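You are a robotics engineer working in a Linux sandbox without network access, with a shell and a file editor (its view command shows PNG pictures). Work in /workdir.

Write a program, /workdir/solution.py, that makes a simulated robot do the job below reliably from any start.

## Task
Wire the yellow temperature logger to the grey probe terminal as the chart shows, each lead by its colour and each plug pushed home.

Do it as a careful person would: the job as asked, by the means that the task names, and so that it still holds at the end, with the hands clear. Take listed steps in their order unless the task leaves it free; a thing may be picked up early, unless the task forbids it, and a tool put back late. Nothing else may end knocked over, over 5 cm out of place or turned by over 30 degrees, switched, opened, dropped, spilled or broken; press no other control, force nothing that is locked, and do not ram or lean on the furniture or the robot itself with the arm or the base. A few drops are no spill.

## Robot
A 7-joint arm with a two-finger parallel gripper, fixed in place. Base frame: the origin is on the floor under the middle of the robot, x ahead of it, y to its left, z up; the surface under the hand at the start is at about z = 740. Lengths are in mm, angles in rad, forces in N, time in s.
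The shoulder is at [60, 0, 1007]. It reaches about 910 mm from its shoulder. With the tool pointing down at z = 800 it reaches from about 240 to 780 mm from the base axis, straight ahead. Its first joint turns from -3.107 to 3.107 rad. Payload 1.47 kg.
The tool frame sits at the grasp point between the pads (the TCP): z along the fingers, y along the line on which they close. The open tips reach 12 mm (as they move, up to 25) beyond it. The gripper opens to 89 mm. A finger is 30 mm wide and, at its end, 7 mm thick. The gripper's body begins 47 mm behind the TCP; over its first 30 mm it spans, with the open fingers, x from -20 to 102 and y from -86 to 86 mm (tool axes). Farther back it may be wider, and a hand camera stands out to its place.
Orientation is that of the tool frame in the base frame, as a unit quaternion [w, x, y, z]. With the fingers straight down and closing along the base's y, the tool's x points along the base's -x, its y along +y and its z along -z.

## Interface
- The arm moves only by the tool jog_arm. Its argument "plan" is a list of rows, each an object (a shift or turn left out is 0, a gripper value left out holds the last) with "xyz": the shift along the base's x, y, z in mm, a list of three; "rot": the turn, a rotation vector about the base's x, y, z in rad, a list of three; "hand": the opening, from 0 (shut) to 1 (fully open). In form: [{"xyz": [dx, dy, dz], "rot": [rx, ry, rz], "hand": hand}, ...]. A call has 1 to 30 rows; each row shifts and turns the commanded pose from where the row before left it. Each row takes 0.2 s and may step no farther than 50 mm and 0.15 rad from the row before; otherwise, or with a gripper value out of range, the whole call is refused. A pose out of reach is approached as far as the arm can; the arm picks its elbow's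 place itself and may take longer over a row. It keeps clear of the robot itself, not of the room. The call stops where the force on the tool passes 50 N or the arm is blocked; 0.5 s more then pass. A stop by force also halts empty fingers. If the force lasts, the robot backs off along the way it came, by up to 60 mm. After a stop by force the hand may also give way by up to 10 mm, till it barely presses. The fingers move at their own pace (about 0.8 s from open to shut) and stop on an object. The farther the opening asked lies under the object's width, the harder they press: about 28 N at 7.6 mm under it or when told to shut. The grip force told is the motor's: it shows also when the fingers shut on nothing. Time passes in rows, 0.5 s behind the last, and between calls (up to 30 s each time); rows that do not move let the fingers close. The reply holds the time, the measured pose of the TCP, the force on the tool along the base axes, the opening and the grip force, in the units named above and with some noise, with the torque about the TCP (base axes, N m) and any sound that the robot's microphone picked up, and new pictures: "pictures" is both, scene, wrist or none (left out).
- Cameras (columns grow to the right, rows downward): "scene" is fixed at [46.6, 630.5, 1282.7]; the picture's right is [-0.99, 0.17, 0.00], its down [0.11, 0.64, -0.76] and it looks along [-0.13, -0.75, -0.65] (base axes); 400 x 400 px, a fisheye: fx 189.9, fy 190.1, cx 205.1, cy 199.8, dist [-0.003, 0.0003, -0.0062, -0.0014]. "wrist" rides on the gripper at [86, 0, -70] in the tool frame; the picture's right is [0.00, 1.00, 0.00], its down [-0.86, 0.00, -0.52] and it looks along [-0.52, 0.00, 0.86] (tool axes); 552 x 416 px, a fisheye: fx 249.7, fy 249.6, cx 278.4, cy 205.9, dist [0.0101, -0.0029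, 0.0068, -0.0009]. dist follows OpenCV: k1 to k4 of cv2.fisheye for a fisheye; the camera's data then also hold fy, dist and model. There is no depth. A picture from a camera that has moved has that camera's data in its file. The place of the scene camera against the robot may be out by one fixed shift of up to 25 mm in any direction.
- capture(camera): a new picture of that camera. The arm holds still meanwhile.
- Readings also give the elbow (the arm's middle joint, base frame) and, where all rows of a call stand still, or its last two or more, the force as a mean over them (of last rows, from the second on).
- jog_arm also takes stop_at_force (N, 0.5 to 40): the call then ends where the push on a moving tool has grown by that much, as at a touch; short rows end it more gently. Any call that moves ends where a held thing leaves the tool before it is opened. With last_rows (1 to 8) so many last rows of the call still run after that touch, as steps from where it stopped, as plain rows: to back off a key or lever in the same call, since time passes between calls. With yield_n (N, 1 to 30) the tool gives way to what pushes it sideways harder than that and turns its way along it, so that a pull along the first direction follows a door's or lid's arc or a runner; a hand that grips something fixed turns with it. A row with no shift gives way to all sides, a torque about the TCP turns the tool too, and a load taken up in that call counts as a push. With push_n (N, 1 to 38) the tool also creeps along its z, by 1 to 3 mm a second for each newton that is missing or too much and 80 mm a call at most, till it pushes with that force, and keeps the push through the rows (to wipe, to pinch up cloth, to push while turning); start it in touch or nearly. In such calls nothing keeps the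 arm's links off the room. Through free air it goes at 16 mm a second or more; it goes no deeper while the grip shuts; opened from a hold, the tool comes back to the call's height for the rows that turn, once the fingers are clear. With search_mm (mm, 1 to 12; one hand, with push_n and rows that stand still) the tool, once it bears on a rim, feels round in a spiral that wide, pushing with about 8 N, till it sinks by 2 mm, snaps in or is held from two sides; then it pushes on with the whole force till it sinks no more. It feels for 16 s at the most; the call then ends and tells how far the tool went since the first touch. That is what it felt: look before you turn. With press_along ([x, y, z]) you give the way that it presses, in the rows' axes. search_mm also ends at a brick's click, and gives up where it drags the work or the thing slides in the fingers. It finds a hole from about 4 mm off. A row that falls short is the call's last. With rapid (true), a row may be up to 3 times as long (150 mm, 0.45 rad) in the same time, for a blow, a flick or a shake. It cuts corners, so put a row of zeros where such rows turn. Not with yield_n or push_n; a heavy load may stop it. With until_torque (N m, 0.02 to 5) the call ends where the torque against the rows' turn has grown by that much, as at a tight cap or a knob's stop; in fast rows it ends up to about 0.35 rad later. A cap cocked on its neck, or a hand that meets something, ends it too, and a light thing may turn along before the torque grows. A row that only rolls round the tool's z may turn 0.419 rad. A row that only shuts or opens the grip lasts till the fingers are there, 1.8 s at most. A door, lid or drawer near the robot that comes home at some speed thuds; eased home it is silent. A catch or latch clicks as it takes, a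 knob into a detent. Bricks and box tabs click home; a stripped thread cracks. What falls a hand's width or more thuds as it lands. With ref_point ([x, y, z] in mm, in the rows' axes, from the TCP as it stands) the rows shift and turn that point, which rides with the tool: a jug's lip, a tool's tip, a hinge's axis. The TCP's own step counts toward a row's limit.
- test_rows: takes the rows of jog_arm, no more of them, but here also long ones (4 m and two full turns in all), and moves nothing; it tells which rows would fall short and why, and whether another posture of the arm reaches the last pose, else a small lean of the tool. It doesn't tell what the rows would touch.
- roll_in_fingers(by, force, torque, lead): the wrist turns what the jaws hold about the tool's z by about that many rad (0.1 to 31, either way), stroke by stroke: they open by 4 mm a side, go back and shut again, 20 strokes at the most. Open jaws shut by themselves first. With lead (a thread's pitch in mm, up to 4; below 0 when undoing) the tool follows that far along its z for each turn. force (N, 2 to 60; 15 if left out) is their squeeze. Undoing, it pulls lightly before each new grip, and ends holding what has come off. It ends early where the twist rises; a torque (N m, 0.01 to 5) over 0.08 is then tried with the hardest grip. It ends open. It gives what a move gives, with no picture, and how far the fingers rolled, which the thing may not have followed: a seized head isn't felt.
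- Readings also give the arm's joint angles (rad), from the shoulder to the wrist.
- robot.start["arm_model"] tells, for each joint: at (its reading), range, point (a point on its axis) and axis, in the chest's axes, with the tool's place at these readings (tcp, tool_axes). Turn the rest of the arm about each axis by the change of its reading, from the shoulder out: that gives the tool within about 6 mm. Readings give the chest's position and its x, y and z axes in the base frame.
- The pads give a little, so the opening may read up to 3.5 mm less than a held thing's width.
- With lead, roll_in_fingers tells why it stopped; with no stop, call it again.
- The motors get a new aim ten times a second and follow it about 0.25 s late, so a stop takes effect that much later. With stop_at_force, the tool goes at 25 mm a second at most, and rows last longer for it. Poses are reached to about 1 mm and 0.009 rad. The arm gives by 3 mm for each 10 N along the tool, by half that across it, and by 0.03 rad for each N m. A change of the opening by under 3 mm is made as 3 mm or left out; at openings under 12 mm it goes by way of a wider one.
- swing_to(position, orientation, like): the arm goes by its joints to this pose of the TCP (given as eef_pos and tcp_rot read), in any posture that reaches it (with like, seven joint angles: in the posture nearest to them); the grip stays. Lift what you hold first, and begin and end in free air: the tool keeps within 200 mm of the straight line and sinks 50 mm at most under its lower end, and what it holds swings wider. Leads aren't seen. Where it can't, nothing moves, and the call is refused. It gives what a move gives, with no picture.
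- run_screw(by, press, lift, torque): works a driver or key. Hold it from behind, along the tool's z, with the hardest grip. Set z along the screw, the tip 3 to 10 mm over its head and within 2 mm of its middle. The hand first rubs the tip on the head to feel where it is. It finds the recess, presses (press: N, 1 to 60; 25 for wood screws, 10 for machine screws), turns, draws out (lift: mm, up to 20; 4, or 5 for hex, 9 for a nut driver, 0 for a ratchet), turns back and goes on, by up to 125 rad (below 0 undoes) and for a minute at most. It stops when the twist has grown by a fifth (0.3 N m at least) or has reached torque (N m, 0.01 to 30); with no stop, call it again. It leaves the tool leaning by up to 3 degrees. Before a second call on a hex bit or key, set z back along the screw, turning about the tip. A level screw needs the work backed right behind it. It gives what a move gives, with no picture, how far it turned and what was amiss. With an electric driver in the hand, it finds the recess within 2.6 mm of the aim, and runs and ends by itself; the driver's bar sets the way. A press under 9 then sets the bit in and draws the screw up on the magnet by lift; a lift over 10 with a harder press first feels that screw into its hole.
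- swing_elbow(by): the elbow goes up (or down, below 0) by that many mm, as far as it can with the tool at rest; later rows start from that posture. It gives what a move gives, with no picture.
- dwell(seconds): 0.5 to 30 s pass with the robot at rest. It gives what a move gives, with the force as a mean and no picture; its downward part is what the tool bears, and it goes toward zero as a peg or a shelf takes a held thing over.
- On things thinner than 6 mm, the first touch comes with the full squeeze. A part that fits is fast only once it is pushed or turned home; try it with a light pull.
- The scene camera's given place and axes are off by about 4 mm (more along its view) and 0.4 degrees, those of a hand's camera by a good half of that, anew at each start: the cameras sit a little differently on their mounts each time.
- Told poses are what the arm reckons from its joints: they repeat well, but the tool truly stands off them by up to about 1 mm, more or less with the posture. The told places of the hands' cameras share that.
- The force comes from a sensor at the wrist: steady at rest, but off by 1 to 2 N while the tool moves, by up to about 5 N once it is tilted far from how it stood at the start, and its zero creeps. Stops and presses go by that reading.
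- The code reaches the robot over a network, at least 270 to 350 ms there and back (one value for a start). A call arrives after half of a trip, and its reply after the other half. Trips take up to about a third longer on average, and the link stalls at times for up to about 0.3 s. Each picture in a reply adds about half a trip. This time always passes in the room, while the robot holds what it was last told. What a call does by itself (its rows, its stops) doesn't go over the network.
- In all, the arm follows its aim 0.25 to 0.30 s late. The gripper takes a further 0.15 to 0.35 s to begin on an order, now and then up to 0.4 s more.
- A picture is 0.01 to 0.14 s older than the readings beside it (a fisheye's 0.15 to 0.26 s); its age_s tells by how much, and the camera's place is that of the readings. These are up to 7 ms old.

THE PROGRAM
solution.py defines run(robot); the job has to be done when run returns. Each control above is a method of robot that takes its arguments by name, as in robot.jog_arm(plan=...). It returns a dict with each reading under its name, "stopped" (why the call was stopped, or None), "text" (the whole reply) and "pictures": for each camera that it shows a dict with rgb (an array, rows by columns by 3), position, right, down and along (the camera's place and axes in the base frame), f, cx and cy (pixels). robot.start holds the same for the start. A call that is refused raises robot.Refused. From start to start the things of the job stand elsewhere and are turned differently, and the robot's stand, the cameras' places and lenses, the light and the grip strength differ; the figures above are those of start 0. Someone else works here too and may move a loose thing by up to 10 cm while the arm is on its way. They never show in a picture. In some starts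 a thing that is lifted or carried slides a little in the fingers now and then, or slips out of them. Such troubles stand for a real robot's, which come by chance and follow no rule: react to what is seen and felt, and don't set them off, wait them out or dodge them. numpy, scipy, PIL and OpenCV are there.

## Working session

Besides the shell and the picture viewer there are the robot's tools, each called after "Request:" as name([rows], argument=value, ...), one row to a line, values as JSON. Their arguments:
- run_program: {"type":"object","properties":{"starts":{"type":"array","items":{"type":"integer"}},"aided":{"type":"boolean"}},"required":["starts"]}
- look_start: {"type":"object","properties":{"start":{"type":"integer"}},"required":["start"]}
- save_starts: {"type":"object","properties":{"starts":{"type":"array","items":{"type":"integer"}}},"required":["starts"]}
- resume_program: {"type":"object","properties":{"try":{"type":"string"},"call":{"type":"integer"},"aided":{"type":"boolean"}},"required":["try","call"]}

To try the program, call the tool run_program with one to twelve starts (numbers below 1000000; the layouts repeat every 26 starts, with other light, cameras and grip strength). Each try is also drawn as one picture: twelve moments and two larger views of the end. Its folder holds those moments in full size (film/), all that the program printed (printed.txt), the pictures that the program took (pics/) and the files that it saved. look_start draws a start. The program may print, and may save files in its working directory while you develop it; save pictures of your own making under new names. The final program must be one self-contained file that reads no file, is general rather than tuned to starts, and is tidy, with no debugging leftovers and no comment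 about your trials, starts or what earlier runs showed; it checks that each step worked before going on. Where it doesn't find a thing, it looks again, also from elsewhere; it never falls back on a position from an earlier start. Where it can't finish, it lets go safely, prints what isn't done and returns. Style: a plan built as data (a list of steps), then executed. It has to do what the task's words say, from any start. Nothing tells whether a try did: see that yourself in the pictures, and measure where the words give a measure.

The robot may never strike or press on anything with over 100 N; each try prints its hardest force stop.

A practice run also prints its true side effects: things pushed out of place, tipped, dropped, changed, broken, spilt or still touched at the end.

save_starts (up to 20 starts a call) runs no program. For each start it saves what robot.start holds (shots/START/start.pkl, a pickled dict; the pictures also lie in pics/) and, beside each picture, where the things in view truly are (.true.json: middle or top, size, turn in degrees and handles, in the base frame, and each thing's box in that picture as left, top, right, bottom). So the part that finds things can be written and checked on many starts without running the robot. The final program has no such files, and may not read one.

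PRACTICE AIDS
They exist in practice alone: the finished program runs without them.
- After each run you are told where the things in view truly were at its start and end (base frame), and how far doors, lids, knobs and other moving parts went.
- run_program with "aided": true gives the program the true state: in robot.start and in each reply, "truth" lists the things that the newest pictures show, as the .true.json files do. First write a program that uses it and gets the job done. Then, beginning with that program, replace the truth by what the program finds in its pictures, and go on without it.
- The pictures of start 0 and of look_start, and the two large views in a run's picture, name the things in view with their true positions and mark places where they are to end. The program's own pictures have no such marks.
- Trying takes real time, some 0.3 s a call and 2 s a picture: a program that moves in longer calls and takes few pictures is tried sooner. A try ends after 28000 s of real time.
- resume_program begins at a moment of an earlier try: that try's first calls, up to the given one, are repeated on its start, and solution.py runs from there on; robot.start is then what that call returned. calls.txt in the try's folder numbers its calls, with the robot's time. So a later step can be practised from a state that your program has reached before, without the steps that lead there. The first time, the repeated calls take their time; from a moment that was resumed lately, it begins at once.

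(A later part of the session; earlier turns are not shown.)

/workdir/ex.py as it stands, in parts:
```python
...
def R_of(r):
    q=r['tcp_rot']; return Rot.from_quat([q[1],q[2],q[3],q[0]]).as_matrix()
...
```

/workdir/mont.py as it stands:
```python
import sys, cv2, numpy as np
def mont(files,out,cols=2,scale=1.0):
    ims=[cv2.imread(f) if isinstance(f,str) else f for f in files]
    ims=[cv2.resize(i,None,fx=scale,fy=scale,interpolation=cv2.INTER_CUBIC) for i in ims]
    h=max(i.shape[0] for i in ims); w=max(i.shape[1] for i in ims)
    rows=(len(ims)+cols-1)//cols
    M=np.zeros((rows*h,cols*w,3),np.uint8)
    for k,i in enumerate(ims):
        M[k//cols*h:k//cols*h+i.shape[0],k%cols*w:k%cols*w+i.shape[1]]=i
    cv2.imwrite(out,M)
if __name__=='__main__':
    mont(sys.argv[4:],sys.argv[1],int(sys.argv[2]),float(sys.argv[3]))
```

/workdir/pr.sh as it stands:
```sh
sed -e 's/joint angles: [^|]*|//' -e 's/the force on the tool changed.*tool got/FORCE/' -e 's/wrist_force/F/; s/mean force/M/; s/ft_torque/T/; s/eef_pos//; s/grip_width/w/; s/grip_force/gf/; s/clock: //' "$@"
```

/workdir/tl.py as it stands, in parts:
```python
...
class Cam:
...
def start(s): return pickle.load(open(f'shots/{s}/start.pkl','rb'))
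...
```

Request:
resume_program(try="008_start5", call=20, aided=true)

```text
start 5: the program ran to its end; ended at 69 s after 14 calls; force stops 0; side effects: tl white lead a is still touched; picture: runs/010_start5/film.png
truly, at the start (base frame, mm): blue lead middle [389.0, 191.0, 748.0]; blue plug middle [516.0, 270.0, 751.0], turned -64.0 degrees; blue plug middle [525.0, 188.0, 751.0], turned -72.0 degrees; white lead middle [361.0, -56.0, 748.0]; white plug middle [479.0, -21.0, 751.0], turned -93.0 degrees; white plug middle [513.0, -76.0, 751.0], turned -90.0 degrees; green lead middle [336.0, 443.0, 747.0]; green plug middle [476.0, 459.0, 751.0], turned -127.0 degrees; green plug middle [436.0, 315.0, 751.0], turned -117.0 degrees; red lead middle [448.0, -113.0, 747.0]; red plug middle [594.0, -154.0, 751.0], turned -116.0 degrees; red plug middle [545.0, -165.0, 751.0], turned -78.0 degrees; orange lead middle [427.0, 397.0, 747.0]; orange plug middle [582.0, 444.0, 751.0], turned -74.0 degrees; orange plug middle [531.0, 327.0, 751.0], turned -72.0 degrees; black lead middle [442.0, 177.0, 748.0]
truly, at the end (base frame, mm): blue lead middle [389.0, 191.0, 748.0]; blue plug middle [516.0, 270.0, 751.0], turned -64.0 degrees; blue plug middle [525.0, 188.0, 751.0], turned -72.0 degrees; white lead middle [423.0, 32.0, 756.0]; white plug middle [586.0, 96.0, 788.0], turned -92.0 degrees; white plug middle [513.0, -78.0, 752.0], turned -92.0 degrees; green lead middle [336.0, 443.0, 747.0]; green plug middle [476.0, 459.0, 751.0], turned -127.0 degrees; green plug middle [436.0, 315.0, 751.0], turned -117.0 degrees; red lead middle [448.0, -112.0, 747.0]; red plug middle [546.0, -166.0, 751.0], turned -79.0 degrees; orange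 lead middle [427.0, 397.0, 747.0]; orange plug middle [582.0, 444.0, 751.0], turned -74.0 degrees; orange plug middle [531.0, 327.0, 751.0], turned -72.0 degrees; black lead middle [442.0, 177.0, 748.0]; black plug middle [529.0, 66.0, 751.0], turned -130.0 degrees
311, -1.054, 2.004, 1.552, -2.117, -1.171, 2.677] | rot err [ 0.08 -0.   -0.01] cmd [544.  98. 800.]
   TRUTH [([580.0, 96.0, 788.0], -92.0, 91), ([513.0, -78.0, 752.0], -92.0, 89)]
## fork real 1.7 clock: 54.6 | eef_pos: [543.6, 97.8, 800.5] | wrist_force: [0.1, -0.4, 0.3] | mean force: [0.1, -0.26, 0.34] | ft_torque: [0.06, 0.01, 0.0] | grip_width: 8.8 | grip_force: 0.1 | joint angles: [-2.311, -1.054, 2.004, 1.552, -2.117, -1.171, 2.677] | rot err [ 0.08 -0.2  -0.01] cmd [544.  98. 800.]
## V2 8 real 2.8 clock: 56.9 | eef_pos: [549.0, 97.9, 799.6] | wrist_force: [-7.3, 1.4, 0.8] | mean force: [-5.07, 1.04, 0.46] | ft_torque: [0.01, 0.05, 0.04] | grip_width: 8.8 | grip_force: 0.1 | joint angles: [-2.335, -1.077, 2.007, 1.506, -2.11, -1.194, 2.688] | rot err [0.29 0.59 0.19] cmd [544.  98. 800.]
   TRUTH [([580.0, 96.0, 787.0], -92.0, 93), ([513.0, -78.0, 752.0], -92.0, 89)]
## V2 12 real 2.5 clock: 59.7 | eef_pos: [549.1, 98.0, 799.6] | wrist_force: [-12.1, 0.6, 1.3] | mean force: [-11.54, 0.58, 1.11] | ft_torque: [0.04, 0.11, 0.02] | grip_width: 8.8 | grip_force: 0.8 | joint angles: [-2.34, -1.082, 2.007, 1.494, -2.112, -1.203, 2.693] | rot err [ 0.02  0.6  -0.2 ] cmd [549.   97.9 799.6]
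   TRUTH [([580.0, 96.0, 787.0], -92.0, 93), ([513.0, -78.0, 752.0], -92.0, 89)]
## V2 16 real 2.9 clock: 62.6 | eef_pos: [550.3, 98.4, 800.0] | wrist_force: [-14.9, 0.4, 0.6] | mean force: [-14.72, 0.42, 1.14] | ft_torque: [0.03, 0.13, 0.01] | grip_width: 8.8 | grip_force: 0.2 | joint angles: [-2.344, -1.087, 2.007, 1.484, -2.11, -1.211, 2.7] | rot err [0.01 0.4  0.  ] cmd [549.1  98.  799.6]
   TRUTH [([581.0, 96.0, 787.0], -92.0, 92), ([513.0, -78.0, 752.0], -92.0, 89)]
## V2 20 real 2.7 clock: 65.5 | eef_pos: [551.1, 98.6, 800.0] | wrist_force: [-19.5, 1.0, 1.2] | mean force: [-18.83, 0.56, 0.95] | ft_torque: [0.05, 0.21, 0.0] | grip_width: 8.8 | grip_force: 0.5 | joint angles: [-2.351, -1.094, 2.007, 1.47, -2.11, -1.222, 2.704] | rot err [0.01 0.4  0.  ] cmd [550.3  98.4 800. ]
   TRUTH [([582.0, 96.0, 787.0], -93.0, 92), ([513.0, -78.0, 752.0], -92.0, 89)]
## V2 24 real 3.1 clock: 68.4 | eef_pos: [554.7, 98.1, 800.9] | wrist_force: [-16.9, 0.2, -0.2] | mean force: [-20.82, 0.38, 0.86] | ft_torque: [0.07, 0.19, 0.0] | grip_width: 8.8 | grip_force: 0.1 | joint angles: [-2.356, -1.103, 2.002, 1.45, -2.108, -1.225, 2.71] | heard: snap | rot err [-0.61 -0.39 -0.01] cmd [551.1  98.6 800. ]
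   TRUTH [([586.0, 96.0, 788.0], -92.0, 91), ([513.0, -78.0, 752.0], -92.0, 90)]
```

```bash
cd /workdir; sh pr.sh runs/009_start5/printed.txt runs/010_start5/printed.txt | cut -c1-420
```

```text
## V1 12 real 29.5 64.8 | : [569.9, 97.3, 810.0] | F: [-7.1, -0.4, -0.8] | M: [-7.89, 0.19, -0.19] | T: [-0.01, 0.22, -0.02] | w: 14.4 | gf: 28.1 |  the tool went since the first touch: [1.8, 0.0, 0.1] | rot err [0.23 1.61 0.03] cmd [567.7  97.3 810. ]
   TRUTH [([582.0, 96.0, 788.0], -93.0, 91), ([513.0, -78.0, 752.0], -92.0, 89)]
## V1 15 real 27.9 82.5 | : [570.4, 97.2, 810.2] | F: [-8.1, -0.8, -0.8] | M: [-8.04, 0.16, -0.54] | T: [0.04, 0.2, -0.01] | w: 14.4 | gf: 27.9 |  the tool went since the first touch: [0.7, -0.1, 0.0] | rot err [ 0.17 -0.2   0.23] cmd [569.9  97.3 810. ]
   TRUTH [([583.0, 96.0, 788.0], -93.0, 91), ([513.0, -78.0, 752.0], -92.0, 89)]
## V1 18 real 32.4 100.2 | : [571.5, 97.5, 810.2] | F: [-8.2, 1.1, -0.9] | M: [-8.01, 0.66, -0.34] | T: [0.02, 0.2, 0.03] | w: 14.8 | gf: 27.8 |  the tool went since the first touch: [1.1, 0.1, 0.1] | rot err [ 0.06  0.2  -0.4 ] cmd [570.4  97.2 810.2]
   TRUTH [([583.0, 96.0, 788.0], -93.0, 91), ([513.0, -78.0, 752.0], -92.0, 90)]
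## V1 21 real 31.7 117.9 | : [572.8, 97.5, 810.4] | F: [-8.2, -0.1, -0.8] | M: [-7.97, 0.15, -0.67] | T: [0.02, 0.21, 0.0] | w: 14.8 | gf: 27.7 |  the tool went since the first touch: [1.3, 0.0, 0.1] | rot err [-0.03  0.    0.2 ] cmd [571.5  97.5 810.2]
   TRUTH [([585.0, 96.0, 788.0], -93.0, 91), ([513.0, -78.0, 752.0], -92.0, 90)]
## V1 24 real 11.3 125.7 | : [574.0, 97.2, 809.7] | F: [2.2, 0.0, -0.4] | M: [-8.65, -0.16, -0.97] | T: [-0.01, 0.03, 0.02] | w: 14.8 | gf: 28.0 |  the tool went since the first touch: [1.0, -0.5, -0.6] | heard: snap | stopped in row 3: it sank and bears again, or is held from two sides; the commanded pose is now the measured one | rot err [ 1.57 -2.04  0.02] cmd [572.8  97.5 810.4]
   TRUTH [([586.0, 96.0, 788.0], -93.0, 92), ([513.0, -78.0, 752.0], -92.0, 90)]
## open real 1.3 49.4 | : [567.7, 97.3, 810.0] | F: [-0.4, 0.1, -0.2] | M: [-0.23, -0.03, -0.13] | T: [-0.02, -0.05, 0.0] | w: 22.4 | gf: 0.1 |  rot err [0. 0. 0.] cmd [567.7  97.3 810. ]
##  real 0.9 51.4 | : [543.6, 97.8, 800.4] | F: [-0.1, -0.1, 0.1] | M: [-0.02, -0.12, 0.43] | T: [0.02, -0.01, 0.0] | w: 22.4 | gf: 0.1 |  rot err [ 0.08 -0.   -0.01] cmd [544.  98. 800.]
   TRUTH [([580.0, 96.0, 788.0], -92.0, 91), ([513.0, -78.0, 752.0], -92.0, 89)]
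## fork real 1.7 54.6 | : [543.6, 97.8, 800.5] | F: [0.1, -0.4, 0.3] | M: [0.1, -0.26, 0.34] | T: [0.06, 0.01, 0.0] | w: 8.8 | gf: 0.1 |  rot err [ 0.08 -0.2  -0.01] cmd [544.  98. 800.]
## V2 8 real 2.8 56.9 | : [549.0, 97.9, 799.6] | F: [-7.3, 1.4, 0.8] | M: [-5.07, 1.04, 0.46] | T: [0.01, 0.05, 0.04] | w: 8.8 | gf: 0.1 |  rot err [0.29 0.59 0.19] cmd [544.  98. 800.]
   TRUTH [([580.0, 96.0, 787.0], -92.0, 93), ([513.0, -78.0, 752.0], -92.0, 89)]
## V2 12 real 2.5 59.7 | : [549.1, 98.0, 799.6] | F: [-12.1, 0.6, 1.3] | M: [-11.54, 0.58, 1.11] | T: [0.04, 0.11, 0.02] | w: 8.8 | gf: 0.8 |  rot err [ 0.02  0.6  -0.2 ] cmd [549.   97.9 799.6]
   TRUTH [([580.0, 96.0, 787.0], -92.0, 93), ([513.0, -78.0, 752.0], -92.0, 89)]
## V2 16 real 2.9 62.6 | : [550.3, 98.4, 800.0] | F: [-14.9, 0.4, 0.6] | M: [-14.72, 0.42, 1.14] | T: [0.03, 0.13, 0.01] | w: 8.8 | gf: 0.2 |  rot err [0.01 0.4  0.  ] cmd [549.1  98.  799.6]
   TRUTH [([581.0, 96.0, 787.0], -92.0, 92), ([513.0, -78.0, 752.0], -92.0, 89)]
## V2 20 real 2.7 65.5 | : [551.1, 98.6, 800.0] | F: [-19.5, 1.0, 1.2] | M: [-18.83, 0.56, 0.95] | T: [0.05, 0.21, 0.0] | w: 8.8 | gf: 0.5 |  rot err [0.01 0.4  0.  ] cmd [550.3  98.4 800. ]
   TRUTH [([582.0, 96.0, 787.0], -93.0, 92), ([513.0, -78.0, 752.0], -92.0, 89)]
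## V2 24 real 3.1 68.4 | : [554.7, 98.1, 800.9] | F: [-16.9, 0.2, -0.2] | M: [-20.82, 0.38, 0.86] | T: [0.07, 0.19, 0.0] | w: 8.8 | gf: 0.1 |  heard: snap | rot err [-0.61 -0.39 -0.01] cmd [551.1  98.6 800. ]
   TRUTH [([586.0, 96.0, 788.0], -92.0, 91), ([513.0, -78.0, 752.0], -92.0, 90)]
```

```bash
cd /workdir; cat > solution.py <<'E'
import sys; sys.path.insert(0,'/workdir')
from ex import *
def run(robot):
    st=robot.start; log=[]
    def Rt(psi,heading,lean):
        return (Rot.from_rotvec(lean*np.array([np.sin(heading),-np.cos(heading),0]))*Rot.from_euler('z',psi)).as_matrix()@np.diag([1.,-1,-1])
    p=np.array(st['eef_pos']); R=R_of(st)
    b=np.arctan2(p[1],p[0]-60); side=-np.sign(st['joint angles'][6])
    cur=np.array([np.hypot(p[0]-60,p[1]),b,p[2],(np.pi*side-b),0])
    def pose(c): return np.array([60+c[0]*np.cos(c[1]),c[0]*np.sin(c[1]),c[2]]),Rt(c[1]+c[3],c[1],c[4])
    for bb in (0.0,0.45,0.9):
        tg=np.array([380,bb,1010,side*2.8,.2])
        n=int(max(3,abs(tg[1]-cur[1])/.085+2,abs(tg[3]-cur[3])/.1,abs(tg[0]-cur[0])/30))
        rows=[]
        for i in range(1,n+1):
            q,Q=pose(cur+(tg-cur)*i/n)
            rows.append({'xyz':list(q-p),'rot':list(Rot.from_matrix(Q@R.T).as_rotvec())}); p,R=q,Q
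        r=robot.jog_arm(plan=rows+[{}]*2,pictures='wrist'); cur=tg
        print(r['eef_pos'],r['joint angles'],r['stopped']); log.append(r)
    pickle.dump(log,open('log.pkl','wb'))
E
```

```text
(no output)
```

Request:
run_program(starts=[0,4,7,9,12,15], aided=true)

```text
start 0: the program ran to its end; ended at 10 s after 3 calls; force stops 0; side effects: none; picture: runs/011_start0/film.png
truly, at the start (base frame, mm): blue lead middle [378.0, 183.0, 744.0]; blue plug middle [512.0, 191.0, 747.0], turned -72.0 degrees; blue plug middle [501.0, 240.0, 748.0], turned -71.0 degrees; white lead middle [569.0, -57.0, 743.0]; white plug middle [629.0, 81.0, 748.0], turned -17.0 degrees; white plug middle [698.0, -7.0, 748.0], turned -47.0 degrees; green lead middle [437.0, 340.0, 743.0]; green plug middle [374.0, 482.0, 748.0], turned 9.0 degrees; green plug middle [449.0, 463.0, 748.0], turned 26.0 degrees; red lead middle [615.0, -131.0, 743.0]; red plug middle [708.0, -24.0, 748.0], turned -35.0 degrees; red plug middle [749.0, -94.0, 748.0], turned -69.0 degrees; orange lead middle [528.0, 125.0, 744.0]; orange plug middle [573.0, 255.0, 748.0], turned -31.0 degrees; orange plug middle [618.0, 228.0, 748.0], turned -31.0 degrees; black lead middle [518.0, 61.0, 744.0]
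truly, at the end (base frame, mm): blue lead middle [378.0, 183.0, 744.0]; blue plug middle [512.0, 191.0, 747.0], turned -72.0 degrees; blue plug middle [501.0, 240.0, 748.0], turned -71.0 degrees; white lead middle [569.0, -57.0, 743.0]; white plug middle [629.0, 81.0, 748.0], turned -17.0 degrees; white plug middle [698.0, -7.0, 748.0], turned -47.0 degrees; green lead middle [437.0, 340.0, 743.0]; green plug middle [374.0, 482.0, 748.0], turned 9.0 degrees; green plug middle [449.0, 463.0, 748.0], turned 26.0 degrees; red lead middle [615.0, -131.0, 743.0]; red plug middle [708.0, -24.0, 748.0], turned -35.0 degrees; red plug middle [749.0, -94.0, 748.0], turned -69.0 degrees; orange lead middle [528.0, 125.0, 744.0]; orange plug middle [573.0, 255.0, 748.0], turned -31.0 degrees; orange plug middle [618.0, 228.0, 748.0], turned -31.0 degrees; black lead middle [518.0, 61.0, 744.0]
[439.9, 0.3, 1009.4] [0.393, -0.515, -0.339, 2.428, -0.211, 1.016, -2.63] None
[402.2, 165.2, 1009.7] [0.648, -0.492, -0.169, 2.431, -0.108, 1.0, -2.712] None
[296.6, 297.6, 1010.3] [0.901, -0.483, -0.002, 2.429, 0.0, 1.0, -2.796] None

start 4: the program ran to its end; ended at 8 s after 3 calls; force stops 0; side effects: none; picture: runs/011_start4/film.png
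truly, at the start (base frame, mm): blue lead middle [324.0, 365.0, 746.0]; blue plug middle [377.0, 492.0, 751.0], turned -20.0 degrees; blue plug middle [463.0, 427.0, 751.0], turned -51.0 degrees; white lead middle [299.0, 230.0, 743.0]; white plug middle [381.0, 318.0, 751.0], turned -70.0 degrees; white plug middle [447.0, 282.0, 751.0], turned -59.0 degrees; green lead middle [182.0, 660.0, 746.0]; green plug middle [245.0, 779.0, 751.0], turned -49.0 degrees; green plug middle [295.0, 740.0, 751.0], turned -74.0 degrees; red lead middle [480.0, 122.0, 746.0]; red plug middle [576.0, 234.0, 751.0], turned -71.0 degrees; red plug middle [609.0, 159.0, 751.0], turned -58.0 degrees; orange lead middle [203.0, 538.0, 746.0]; orange plug middle [349.0, 559.0, 751.0], turned -87.0 degrees; orange plug middle [331.0, 519.0, 751.0], turned -97.0 degrees; black lead middle [428.0, 241.0, 747.0]
truly, at the end (base frame, mm): blue lead middle [324.0, 365.0, 746.0]; blue plug middle [377.0, 492.0, 751.0], turned -20.0 degrees; blue plug middle [463.0, 427.0, 751.0], turned -51.0 degrees; white lead middle [299.0, 230.0, 743.0]; white plug middle [381.0, 318.0, 751.0], turned -70.0 degrees; white plug middle [447.0, 282.0, 751.0], turned -59.0 degrees; green lead middle [182.0, 660.0, 746.0]; green plug middle [245.0, 779.0, 751.0], turned -49.0 degrees; green plug middle [295.0, 740.0, 751.0], turned -74.0 degrees; red lead middle [480.0, 122.0, 746.0]; red plug middle [576.0, 234.0, 751.0], turned -71.0 degrees; red plug middle [609.0, 159.0, 751.0], turned -58.0 degrees; orange lead middle [203.0, 538.0, 746.0]; orange plug middle [349.0, 559.0, 751.0], turned -87.0 degrees; orange plug middle [331.0, 519.0, 751.0], turned -97.0 degrees; black lead middle [428.0, 241.0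, 747.0]
[440.0, 0.3, 1010.2] [0.627, -0.569, -0.527, 2.417, -0.353, 1.054, -2.508] None
[401.8, 165.1, 1010.3] [0.88, -0.524, -0.368, 2.426, -0.236, 1.021, -2.604] None
[295.5, 297.2, 1010.0] [1.127, -0.499, -0.194, 2.433, -0.124, 1.004, -2.691] None

start 7: the program ran to its end; ended at 9 s after 3 calls; force stops 0; side effects: none; picture: runs/011_start7/film.png
truly, at the start (base frame, mm): blue lead middle [441.0, -114.0, 744.0]; blue plug middle [550.0, -202.0, 748.0], turned -151.0 degrees; blue plug middle [493.0, -245.0, 748.0], turned -142.0 degrees; white lead middle [266.0, -213.0, 745.0]; white plug middle [339.0, -338.0, 748.0], turned -172.0 degrees; white plug middle [286.0, -339.0, 748.0], turned -144.0 degrees; green lead middle [697.0, 46.0, 744.0]; red lead middle [208.0, -348.0, 745.0]; red plug middle [266.0, -454.0, 748.0], turned -115.0 degrees; red plug middle [221.0, -487.0, 748.0], turned 176.0 degrees; orange lead middle [523.0, -67.0, 744.0]; orange plug middle [631.0, -127.0, 748.0], turned -153.0 degrees; orange plug middle [633.0, -158.0, 748.0], turned -109.0 degrees; black lead middle [319.0, -251.0, 744.0]; black plug middle [454.0, -284.0, 748.0], turned -114.0 degrees; black plug middle [432.0, -331.0, 748.0], turned -114.0 degrees
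truly, at the end (base frame, mm): green lead middle [697.0, 46.0, 744.0]; red lead middle [208.0, -348.0, 745.0]; orange lead middle [523.0, -67.0, 744.0]
[439.7, 0.6, 1010.1] [-0.442, -0.527, 0.377, 2.426, 0.243, 1.023, 2.604] None
[401.9, 165.7, 1010.6] [-0.185, -0.578, 0.538, 2.419, 0.358, 1.052, 2.508] None
[295.8, 297.3, 1010.3] [0.086, -0.642, 0.67, 2.409, 0.482, 1.103, 2.403] None

start 9: the program ran to its end; ended at 11 s after 3 calls; force stops 0; side effects: none; picture: runs/011_start9/film.png
truly, at the start (base frame, mm): blue lead middle [121.0, 511.0, 750.0]; blue plug middle [174.0, 602.0, 753.0], turned -86.0 degrees; blue plug middle [249.0, 597.0, 753.0], turned -61.0 degrees; white lead middle [295.0, 279.0, 750.0]; white plug middle [382.0, 372.0, 753.0], turned -52.0 degrees; white plug middle [411.0, 366.0, 753.0], turned -53.0 degrees; green lead middle [-32.0, 588.0, 749.0]; green plug middle [49.0, 721.0, 753.0], turned -36.0 degrees; green plug middle [52.0, 666.0, 753.0], turned -34.0 degrees; red lead middle [483.0, 171.0, 740.0]; red plug middle [438.0, 307.0, 753.0], turned -2.0 degrees; red plug middle [588.0, 293.0, 754.0], turned -16.0 degrees; orange lead middle [61.0, 555.0, 749.0]; orange plug middle [92.0, 649.0, 753.0], turned -75.0 degrees; orange plug middle [203.0, 641.0, 753.0], turned -66.0 degrees; black lead middle [204.0, 270.0, 749.0]
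truly, at the end (base frame, mm): blue lead middle [121.0, 511.0, 750.0]; blue plug middle [174.0, 602.0, 753.0], turned -86.0 degrees; blue plug middle [249.0, 597.0, 753.0], turned -61.0 degrees; white lead middle [295.0, 279.0, 750.0]; white plug middle [382.0, 372.0, 753.0], turned -52.0 degrees; white plug middle [411.0, 366.0, 753.0], turned -53.0 degrees; green lead middle [-32.0, 588.0, 749.0]; green plug middle [49.0, 721.0, 753.0], turned -36.0 degrees; green plug middle [52.0, 666.0, 753.0], turned -34.0 degrees; red lead middle [483.0, 171.0, 740.0]; red plug middle [438.0, 307.0, 753.0], turned -2.0 degrees; red plug middle [588.0, 293.0, 754.0], turned -16.0 degrees; orange lead middle [61.0, 555.0, 749.0]; orange plug middle [92.0, 649.0, 753.0], turned -75.0 degrees; orange plug middle [203.0, 641.0, 753.0], turned -66.0 degrees; black lead middle [204.0, 270.0, 749.0]
[442.7, 127.9, 1018.7] [1.112, -0.503, -0.665, 2.302, -0.377, 1.101, -2.251] stopped in row 23: the arm was blocked (forearm on something outside); the commanded pose is now the measured one
[404.5, 293.9, 1018.6] [1.367, -0.257, -0.602, 2.155, -0.18, 1.042, -2.489] None
[298.4, 426.1, 1018.0] [1.531, -0.101, -0.457, 2.04, -0.035, 1.028, -2.695] None

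start 12: the program ran to its end; ended at 9 s after 3 calls; force stops 0; side effects: none; picture: runs/011_start12/film.png
truly, at the start (base frame, mm): blue lead middle [214.0, 397.0, 745.0]; blue plug middle [337.0, 476.0, 748.0], turned -44.0 degrees; blue plug middle [289.0, 483.0, 748.0], turned -30.0 degrees; white lead middle [260.0, 209.0, 746.0]; white plug middle [323.0, 323.0, 748.0], turned -44.0 degrees; white plug middle [383.0, 290.0, 748.0], turned -57.0 degrees; green lead middle [-22.0, 557.0, 744.0]; green plug middle [45.0, 672.0, 748.0], turned -30.0 degrees; green plug middle [82.0, 638.0, 748.0], turned -81.0 degrees; red lead middle [351.0, 200.0, 744.0]; red plug middle [468.0, 306.0, 748.0], turned -61.0 degrees; red plug middle [478.0, 203.0, 748.0], turned -57.0 degrees; orange lead middle [92.0, 497.0, 744.0]; orange plug middle [223.0, 567.0, 748.0], turned -29.0 degrees; orange plug middle [190.0, 540.0, 748.0], turned -58.0 degrees; black lead middle [280.0, 391.0, 744.0]
truly, at the end (base frame, mm): blue lead middle [214.0, 397.0, 745.0]; blue plug middle [337.0, 476.0, 748.0], turned -44.0 degrees; blue plug middle [289.0, 483.0, 748.0], turned -30.0 degrees; white lead middle [260.0, 209.0, 746.0]; white plug middle [323.0, 323.0, 748.0], turned -44.0 degrees; white plug middle [383.0, 290.0, 748.0], turned -57.0 degrees; green lead middle [-22.0, 557.0, 744.0]; green plug middle [45.0, 672.0, 748.0], turned -30.0 degrees; green plug middle [82.0, 638.0, 748.0], turned -81.0 degrees; red lead middle [351.0, 200.0, 744.0]; red plug middle [468.0, 306.0, 748.0], turned -61.0 degrees; red plug middle [478.0, 203.0, 748.0], turned -57.0 degrees; orange lead middle [92.0, 497.0, 744.0]; orange plug middle [223.0,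 567.0, 748.0], turned -29.0 degrees; orange plug middle [190.0, 540.0, 748.0], turned -58.0 degrees; black lead middle [280.0, 391.0, 744.0]
[439.8, -0.1, 1010.4] [0.476, -0.536, -0.41, 2.426, -0.258, 1.025, -2.587] None
[401.7, 165.2, 1010.5] [0.733, -0.504, -0.244, 2.431, -0.148, 1.005, -2.674] None
[295.8, 297.5, 1009.7] [0.984, -0.49, -0.072, 2.436, -0.045, 0.991, -2.765] None

start 15: the program ran to its end; ended at 11 s after 3 calls; force stops 0; side effects: none; picture: runs/011_start15/film.png
truly, at the start (base frame, mm): blue lead middle [266.0, 454.0, 736.0]; blue plug middle [396.0, 507.0, 739.0], turned -81.0 degrees; blue plug middle [406.0, 456.0, 739.0], turned -79.0 degrees; white lead middle [359.0, 149.0, 733.0]; white plug middle [364.0, 284.0, 739.0], turned -48.0 degrees; white plug middle [485.0, 244.0, 739.0], turned -34.0 degrees; green lead middle [221.0, 619.0, 735.0]; green plug middle [260.0, 766.0, 739.0], turned -16.0 degrees; green plug middle [286.0, 723.0, 739.0], turned -22.0 degrees; red lead middle [529.0, 115.0, 735.0]; red plug middle [629.0, 209.0, 739.0], turned -44.0 degrees; red plug middle [648.0, 182.0, 739.0], turned -57.0 degrees; orange lead middle [235.0, 444.0, 736.0]; orange plug middle [277.0, 578.0, 739.0], turned -32.0 degrees; orange plug middle [319.0, 554.0, 740.0], turned -25.0 degrees; black lead middle [331.0, 255.0, 735.0]
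truly, at the end (base frame, mm): blue lead middle [266.0, 454.0, 736.0]; blue plug middle [396.0, 507.0, 739.0], turned -81.0 degrees; blue plug middle [406.0, 456.0, 739.0], turned -79.0 degrees; white lead middle [359.0, 149.0, 733.0]; white plug middle [364.0, 284.0, 739.0], turned -48.0 degrees; white plug middle [485.0, 244.0, 739.0], turned -34.0 degrees; green lead middle [221.0, 619.0, 735.0]; green plug middle [260.0, 766.0, 739.0], turned -16.0 degrees; red lead middle [529.0, 115.0, 735.0]; red plug middle [629.0, 209.0, 739.0], turned -44.0 degrees; red plug middle [648.0, 182.0, 739.0], turned -57.0 degrees; orange lead middle [235.0, 444.0, 736.0]; orange plug middle [277.0, 578.0, 739.0], turned -32.0 degrees; orange plug middle [319.0, 554.0, 740.0], turned -25.0 degrees; black lead middle [331.0, 255.0, 735.0]; black plug middle [419.0, 363.0, 739.0], turned -50.0 degrees
[439.9, 0.0, 1010.4] [0.888, -0.679, -0.723, 2.403, -0.531, 1.127, -2.367] None
[401.9, 165.1, 1010.6] [1.15, -0.597, -0.585, 2.417, -0.403, 1.068, -2.47] None
[296.3, 297.9, 1009.7] [1.424, -0.543, -0.445, 2.424, -0.291, 1.031, -2.557] None
```

```bash
cd /workdir; python3 - <<'E'
from tl import *
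ims=[]
for d in sorted(glob.glob('runs/*/log.pkl')):
    for r in pickle.load(open(d,'rb')): ims.append(r['pictures']['wrist']['rgb'][::-1,::-1,::-1])
mont(ims,'v/a.png',3,1)
E
```

```text
(no output)
```

View /workdir/v/a.png

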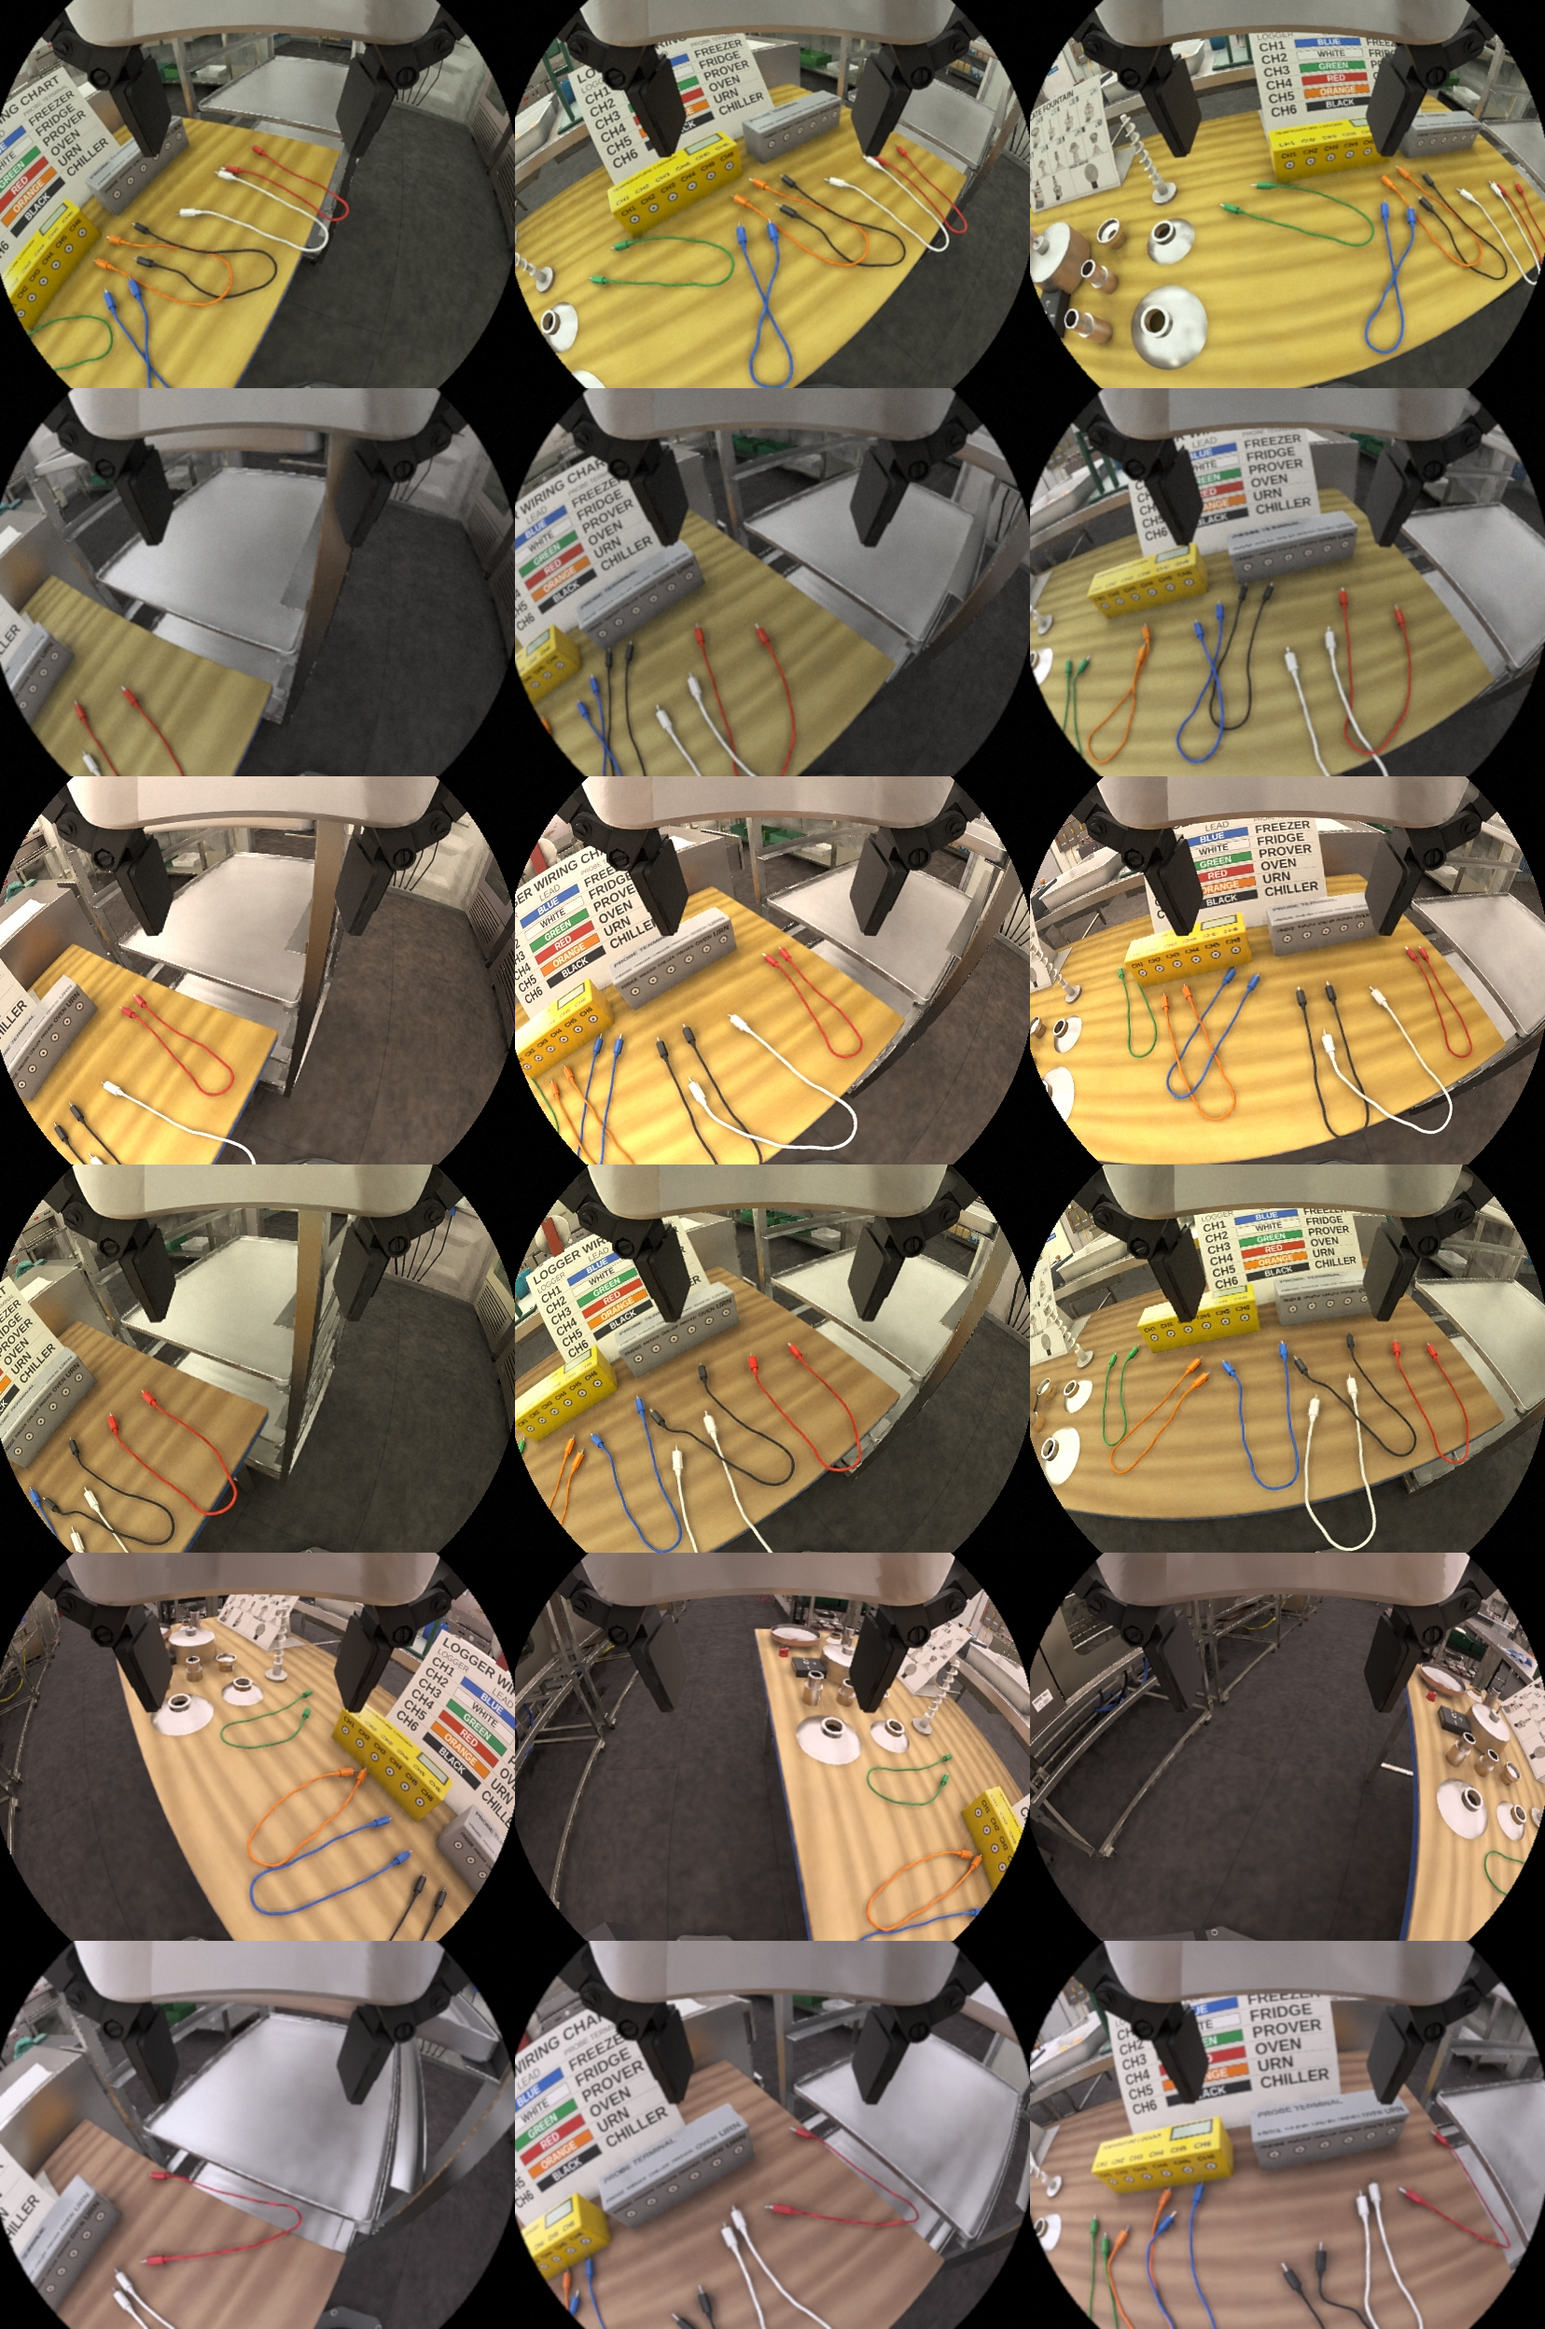

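Request:
save_starts(starts=[26,27,29,32,35,39,41,46,49,52,55,61,64,67,72,75,78,87,93,98])

```text
shots/26: start.pkl, pics/000_scene.true.json, pics/000_wrist.true.json
shots/27: start.pkl, pics/000_scene.true.json, pics/000_wrist.true.json
shots/29: start.pkl, pics/000_scene.true.json, pics/000_wrist.true.json
shots/32: start.pkl, pics/000_scene.true.json, pics/000_wrist.true.json
shots/35: start.pkl, pics/000_scene.true.json, pics/000_wrist.true.json
shots/39: start.pkl, pics/000_scene.true.json, pics/000_wrist.true.json
shots/41: start.pkl, pics/000_scene.true.json, pics/000_wrist.true.json
shots/46: start.pkl, pics/000_scene.true.json, pics/000_wrist.true.json
shots/49: start.pkl, pics/000_scene.true.json, pics/000_wrist.true.json
shots/52: start.pkl, pics/000_scene.true.json, pics/000_wrist.true.json
shots/55: start.pkl, pics/000_scene.true.json, pics/000_wrist.true.json
shots/61: start.pkl, pics/000_scene.true.json, pics/000_wrist.true.json
shots/64: start.pkl, pics/000_scene.true.json, pics/000_wrist.true.json
shots/67: start.pkl, pics/000_scene.true.json, pics/000_wrist.true.json
shots/72: start.pkl, pics/000_scene.true.json, pics/000_wrist.true.json
shots/75: start.pkl, pics/000_scene.true.json, pics/000_wrist.true.json
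shots/78: start.pkl, pics/000_scene.true.json, pics/000_wrist.true.json
shots/87: start.pkl, pics/000_scene.true.json, pics/000_wrist.true.json
shots/93: start.pkl, pics/000_scene.true.json, pics/000_wrist.true.json
shots/98: start.pkl, pics/000_scene.true.json, pics/000_wrist.true.json
```

```bash
cd /workdir; cat > t1.py <<'E'
from tl import *
ims=[]
for s in sorted(int(d) for d in os.listdir('shots')):
    st=start(s); c=Cam(st['pictures']['wrist'])
    im=cv2.GaussianBlur(c.rgb.astype(np.float32),(0,0),1.2)+4
    r,g,b=im[...,0],im[...,1],im[...,2]
    m=((b<.2*g)&(g>.68*r)&(g<1.1*r)&(g>50)).astype(np.uint8)
    m=cv2.morphologyEx(m,cv2.MORPH_OPEN,np.ones((3,3)))
    o=c.rgb[...,::-1].copy(); o[m>0]=(255,0,255)
    cv2.putText(o,str(s),(2,30),0,1,(255,255,255),2)
    ims.append(o)
mont(ims,'v/a.png',7,.5)
E
python3 t1.py
```

```text
(no output)
```

View /workdir/v/a.png

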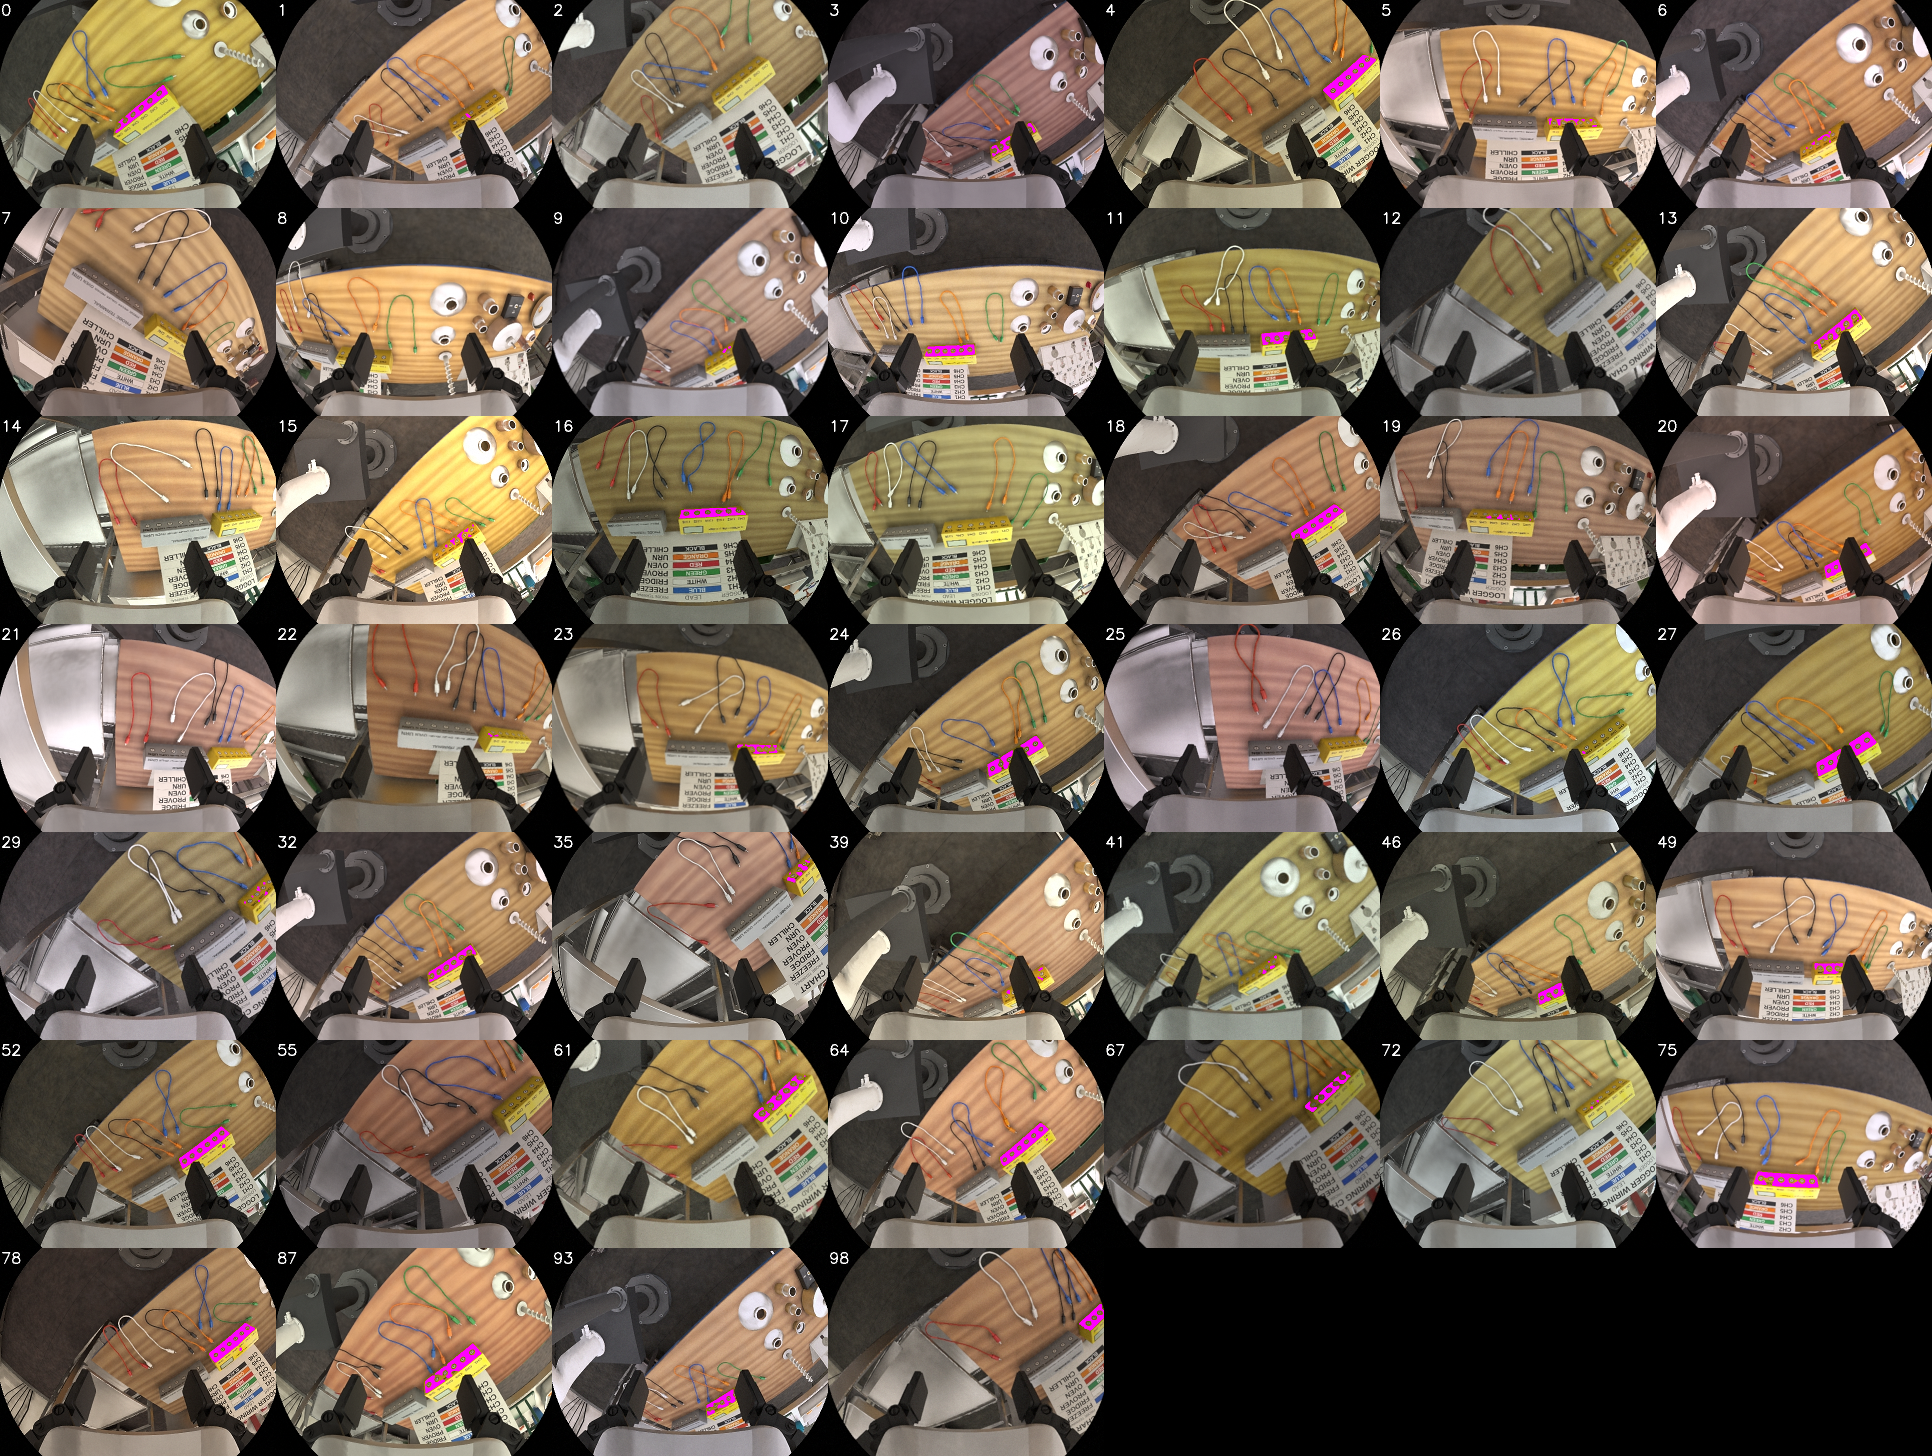

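```bash
cd /workdir; cat > t1.py <<'E'
from tl import *
ims=[]
for s in sorted(int(d) for d in os.listdir('shots')):
    st=start(s); c=Cam(st['pictures']['wrist'])
    im=cv2.GaussianBlur(c.rgb.astype(np.float32),(0,0),1.2)+10
    r,g,b=im[...,0],im[...,1],im[...,2]
    y=(np.minimum(r,g)-b)/np.maximum(r,g)
    y=cv2.GaussianBlur(y,(0,0),4)
    i,j=np.unravel_index(y.argmax(),y.shape)
    m=(y>.9*y.max())
    o=c.rgb[...,::-1].copy(); o[m>0]=(255,0,255); cv2.circle(o,(int(j),int(i)),12,(255,0,0),3)
    y2=y.copy(); cv2.circle(y2,(int(j),int(i)),130,0,-1)
    cv2.putText(o,'%d %.2f %.2f'%(s,y.max(),y2.max()),(2,30),0,1,(255,255,255),2)
    ims.append(o)
mont(ims,'v/a.png',7,.5)
E
python3 t1.py
```

```text
(no output)
```

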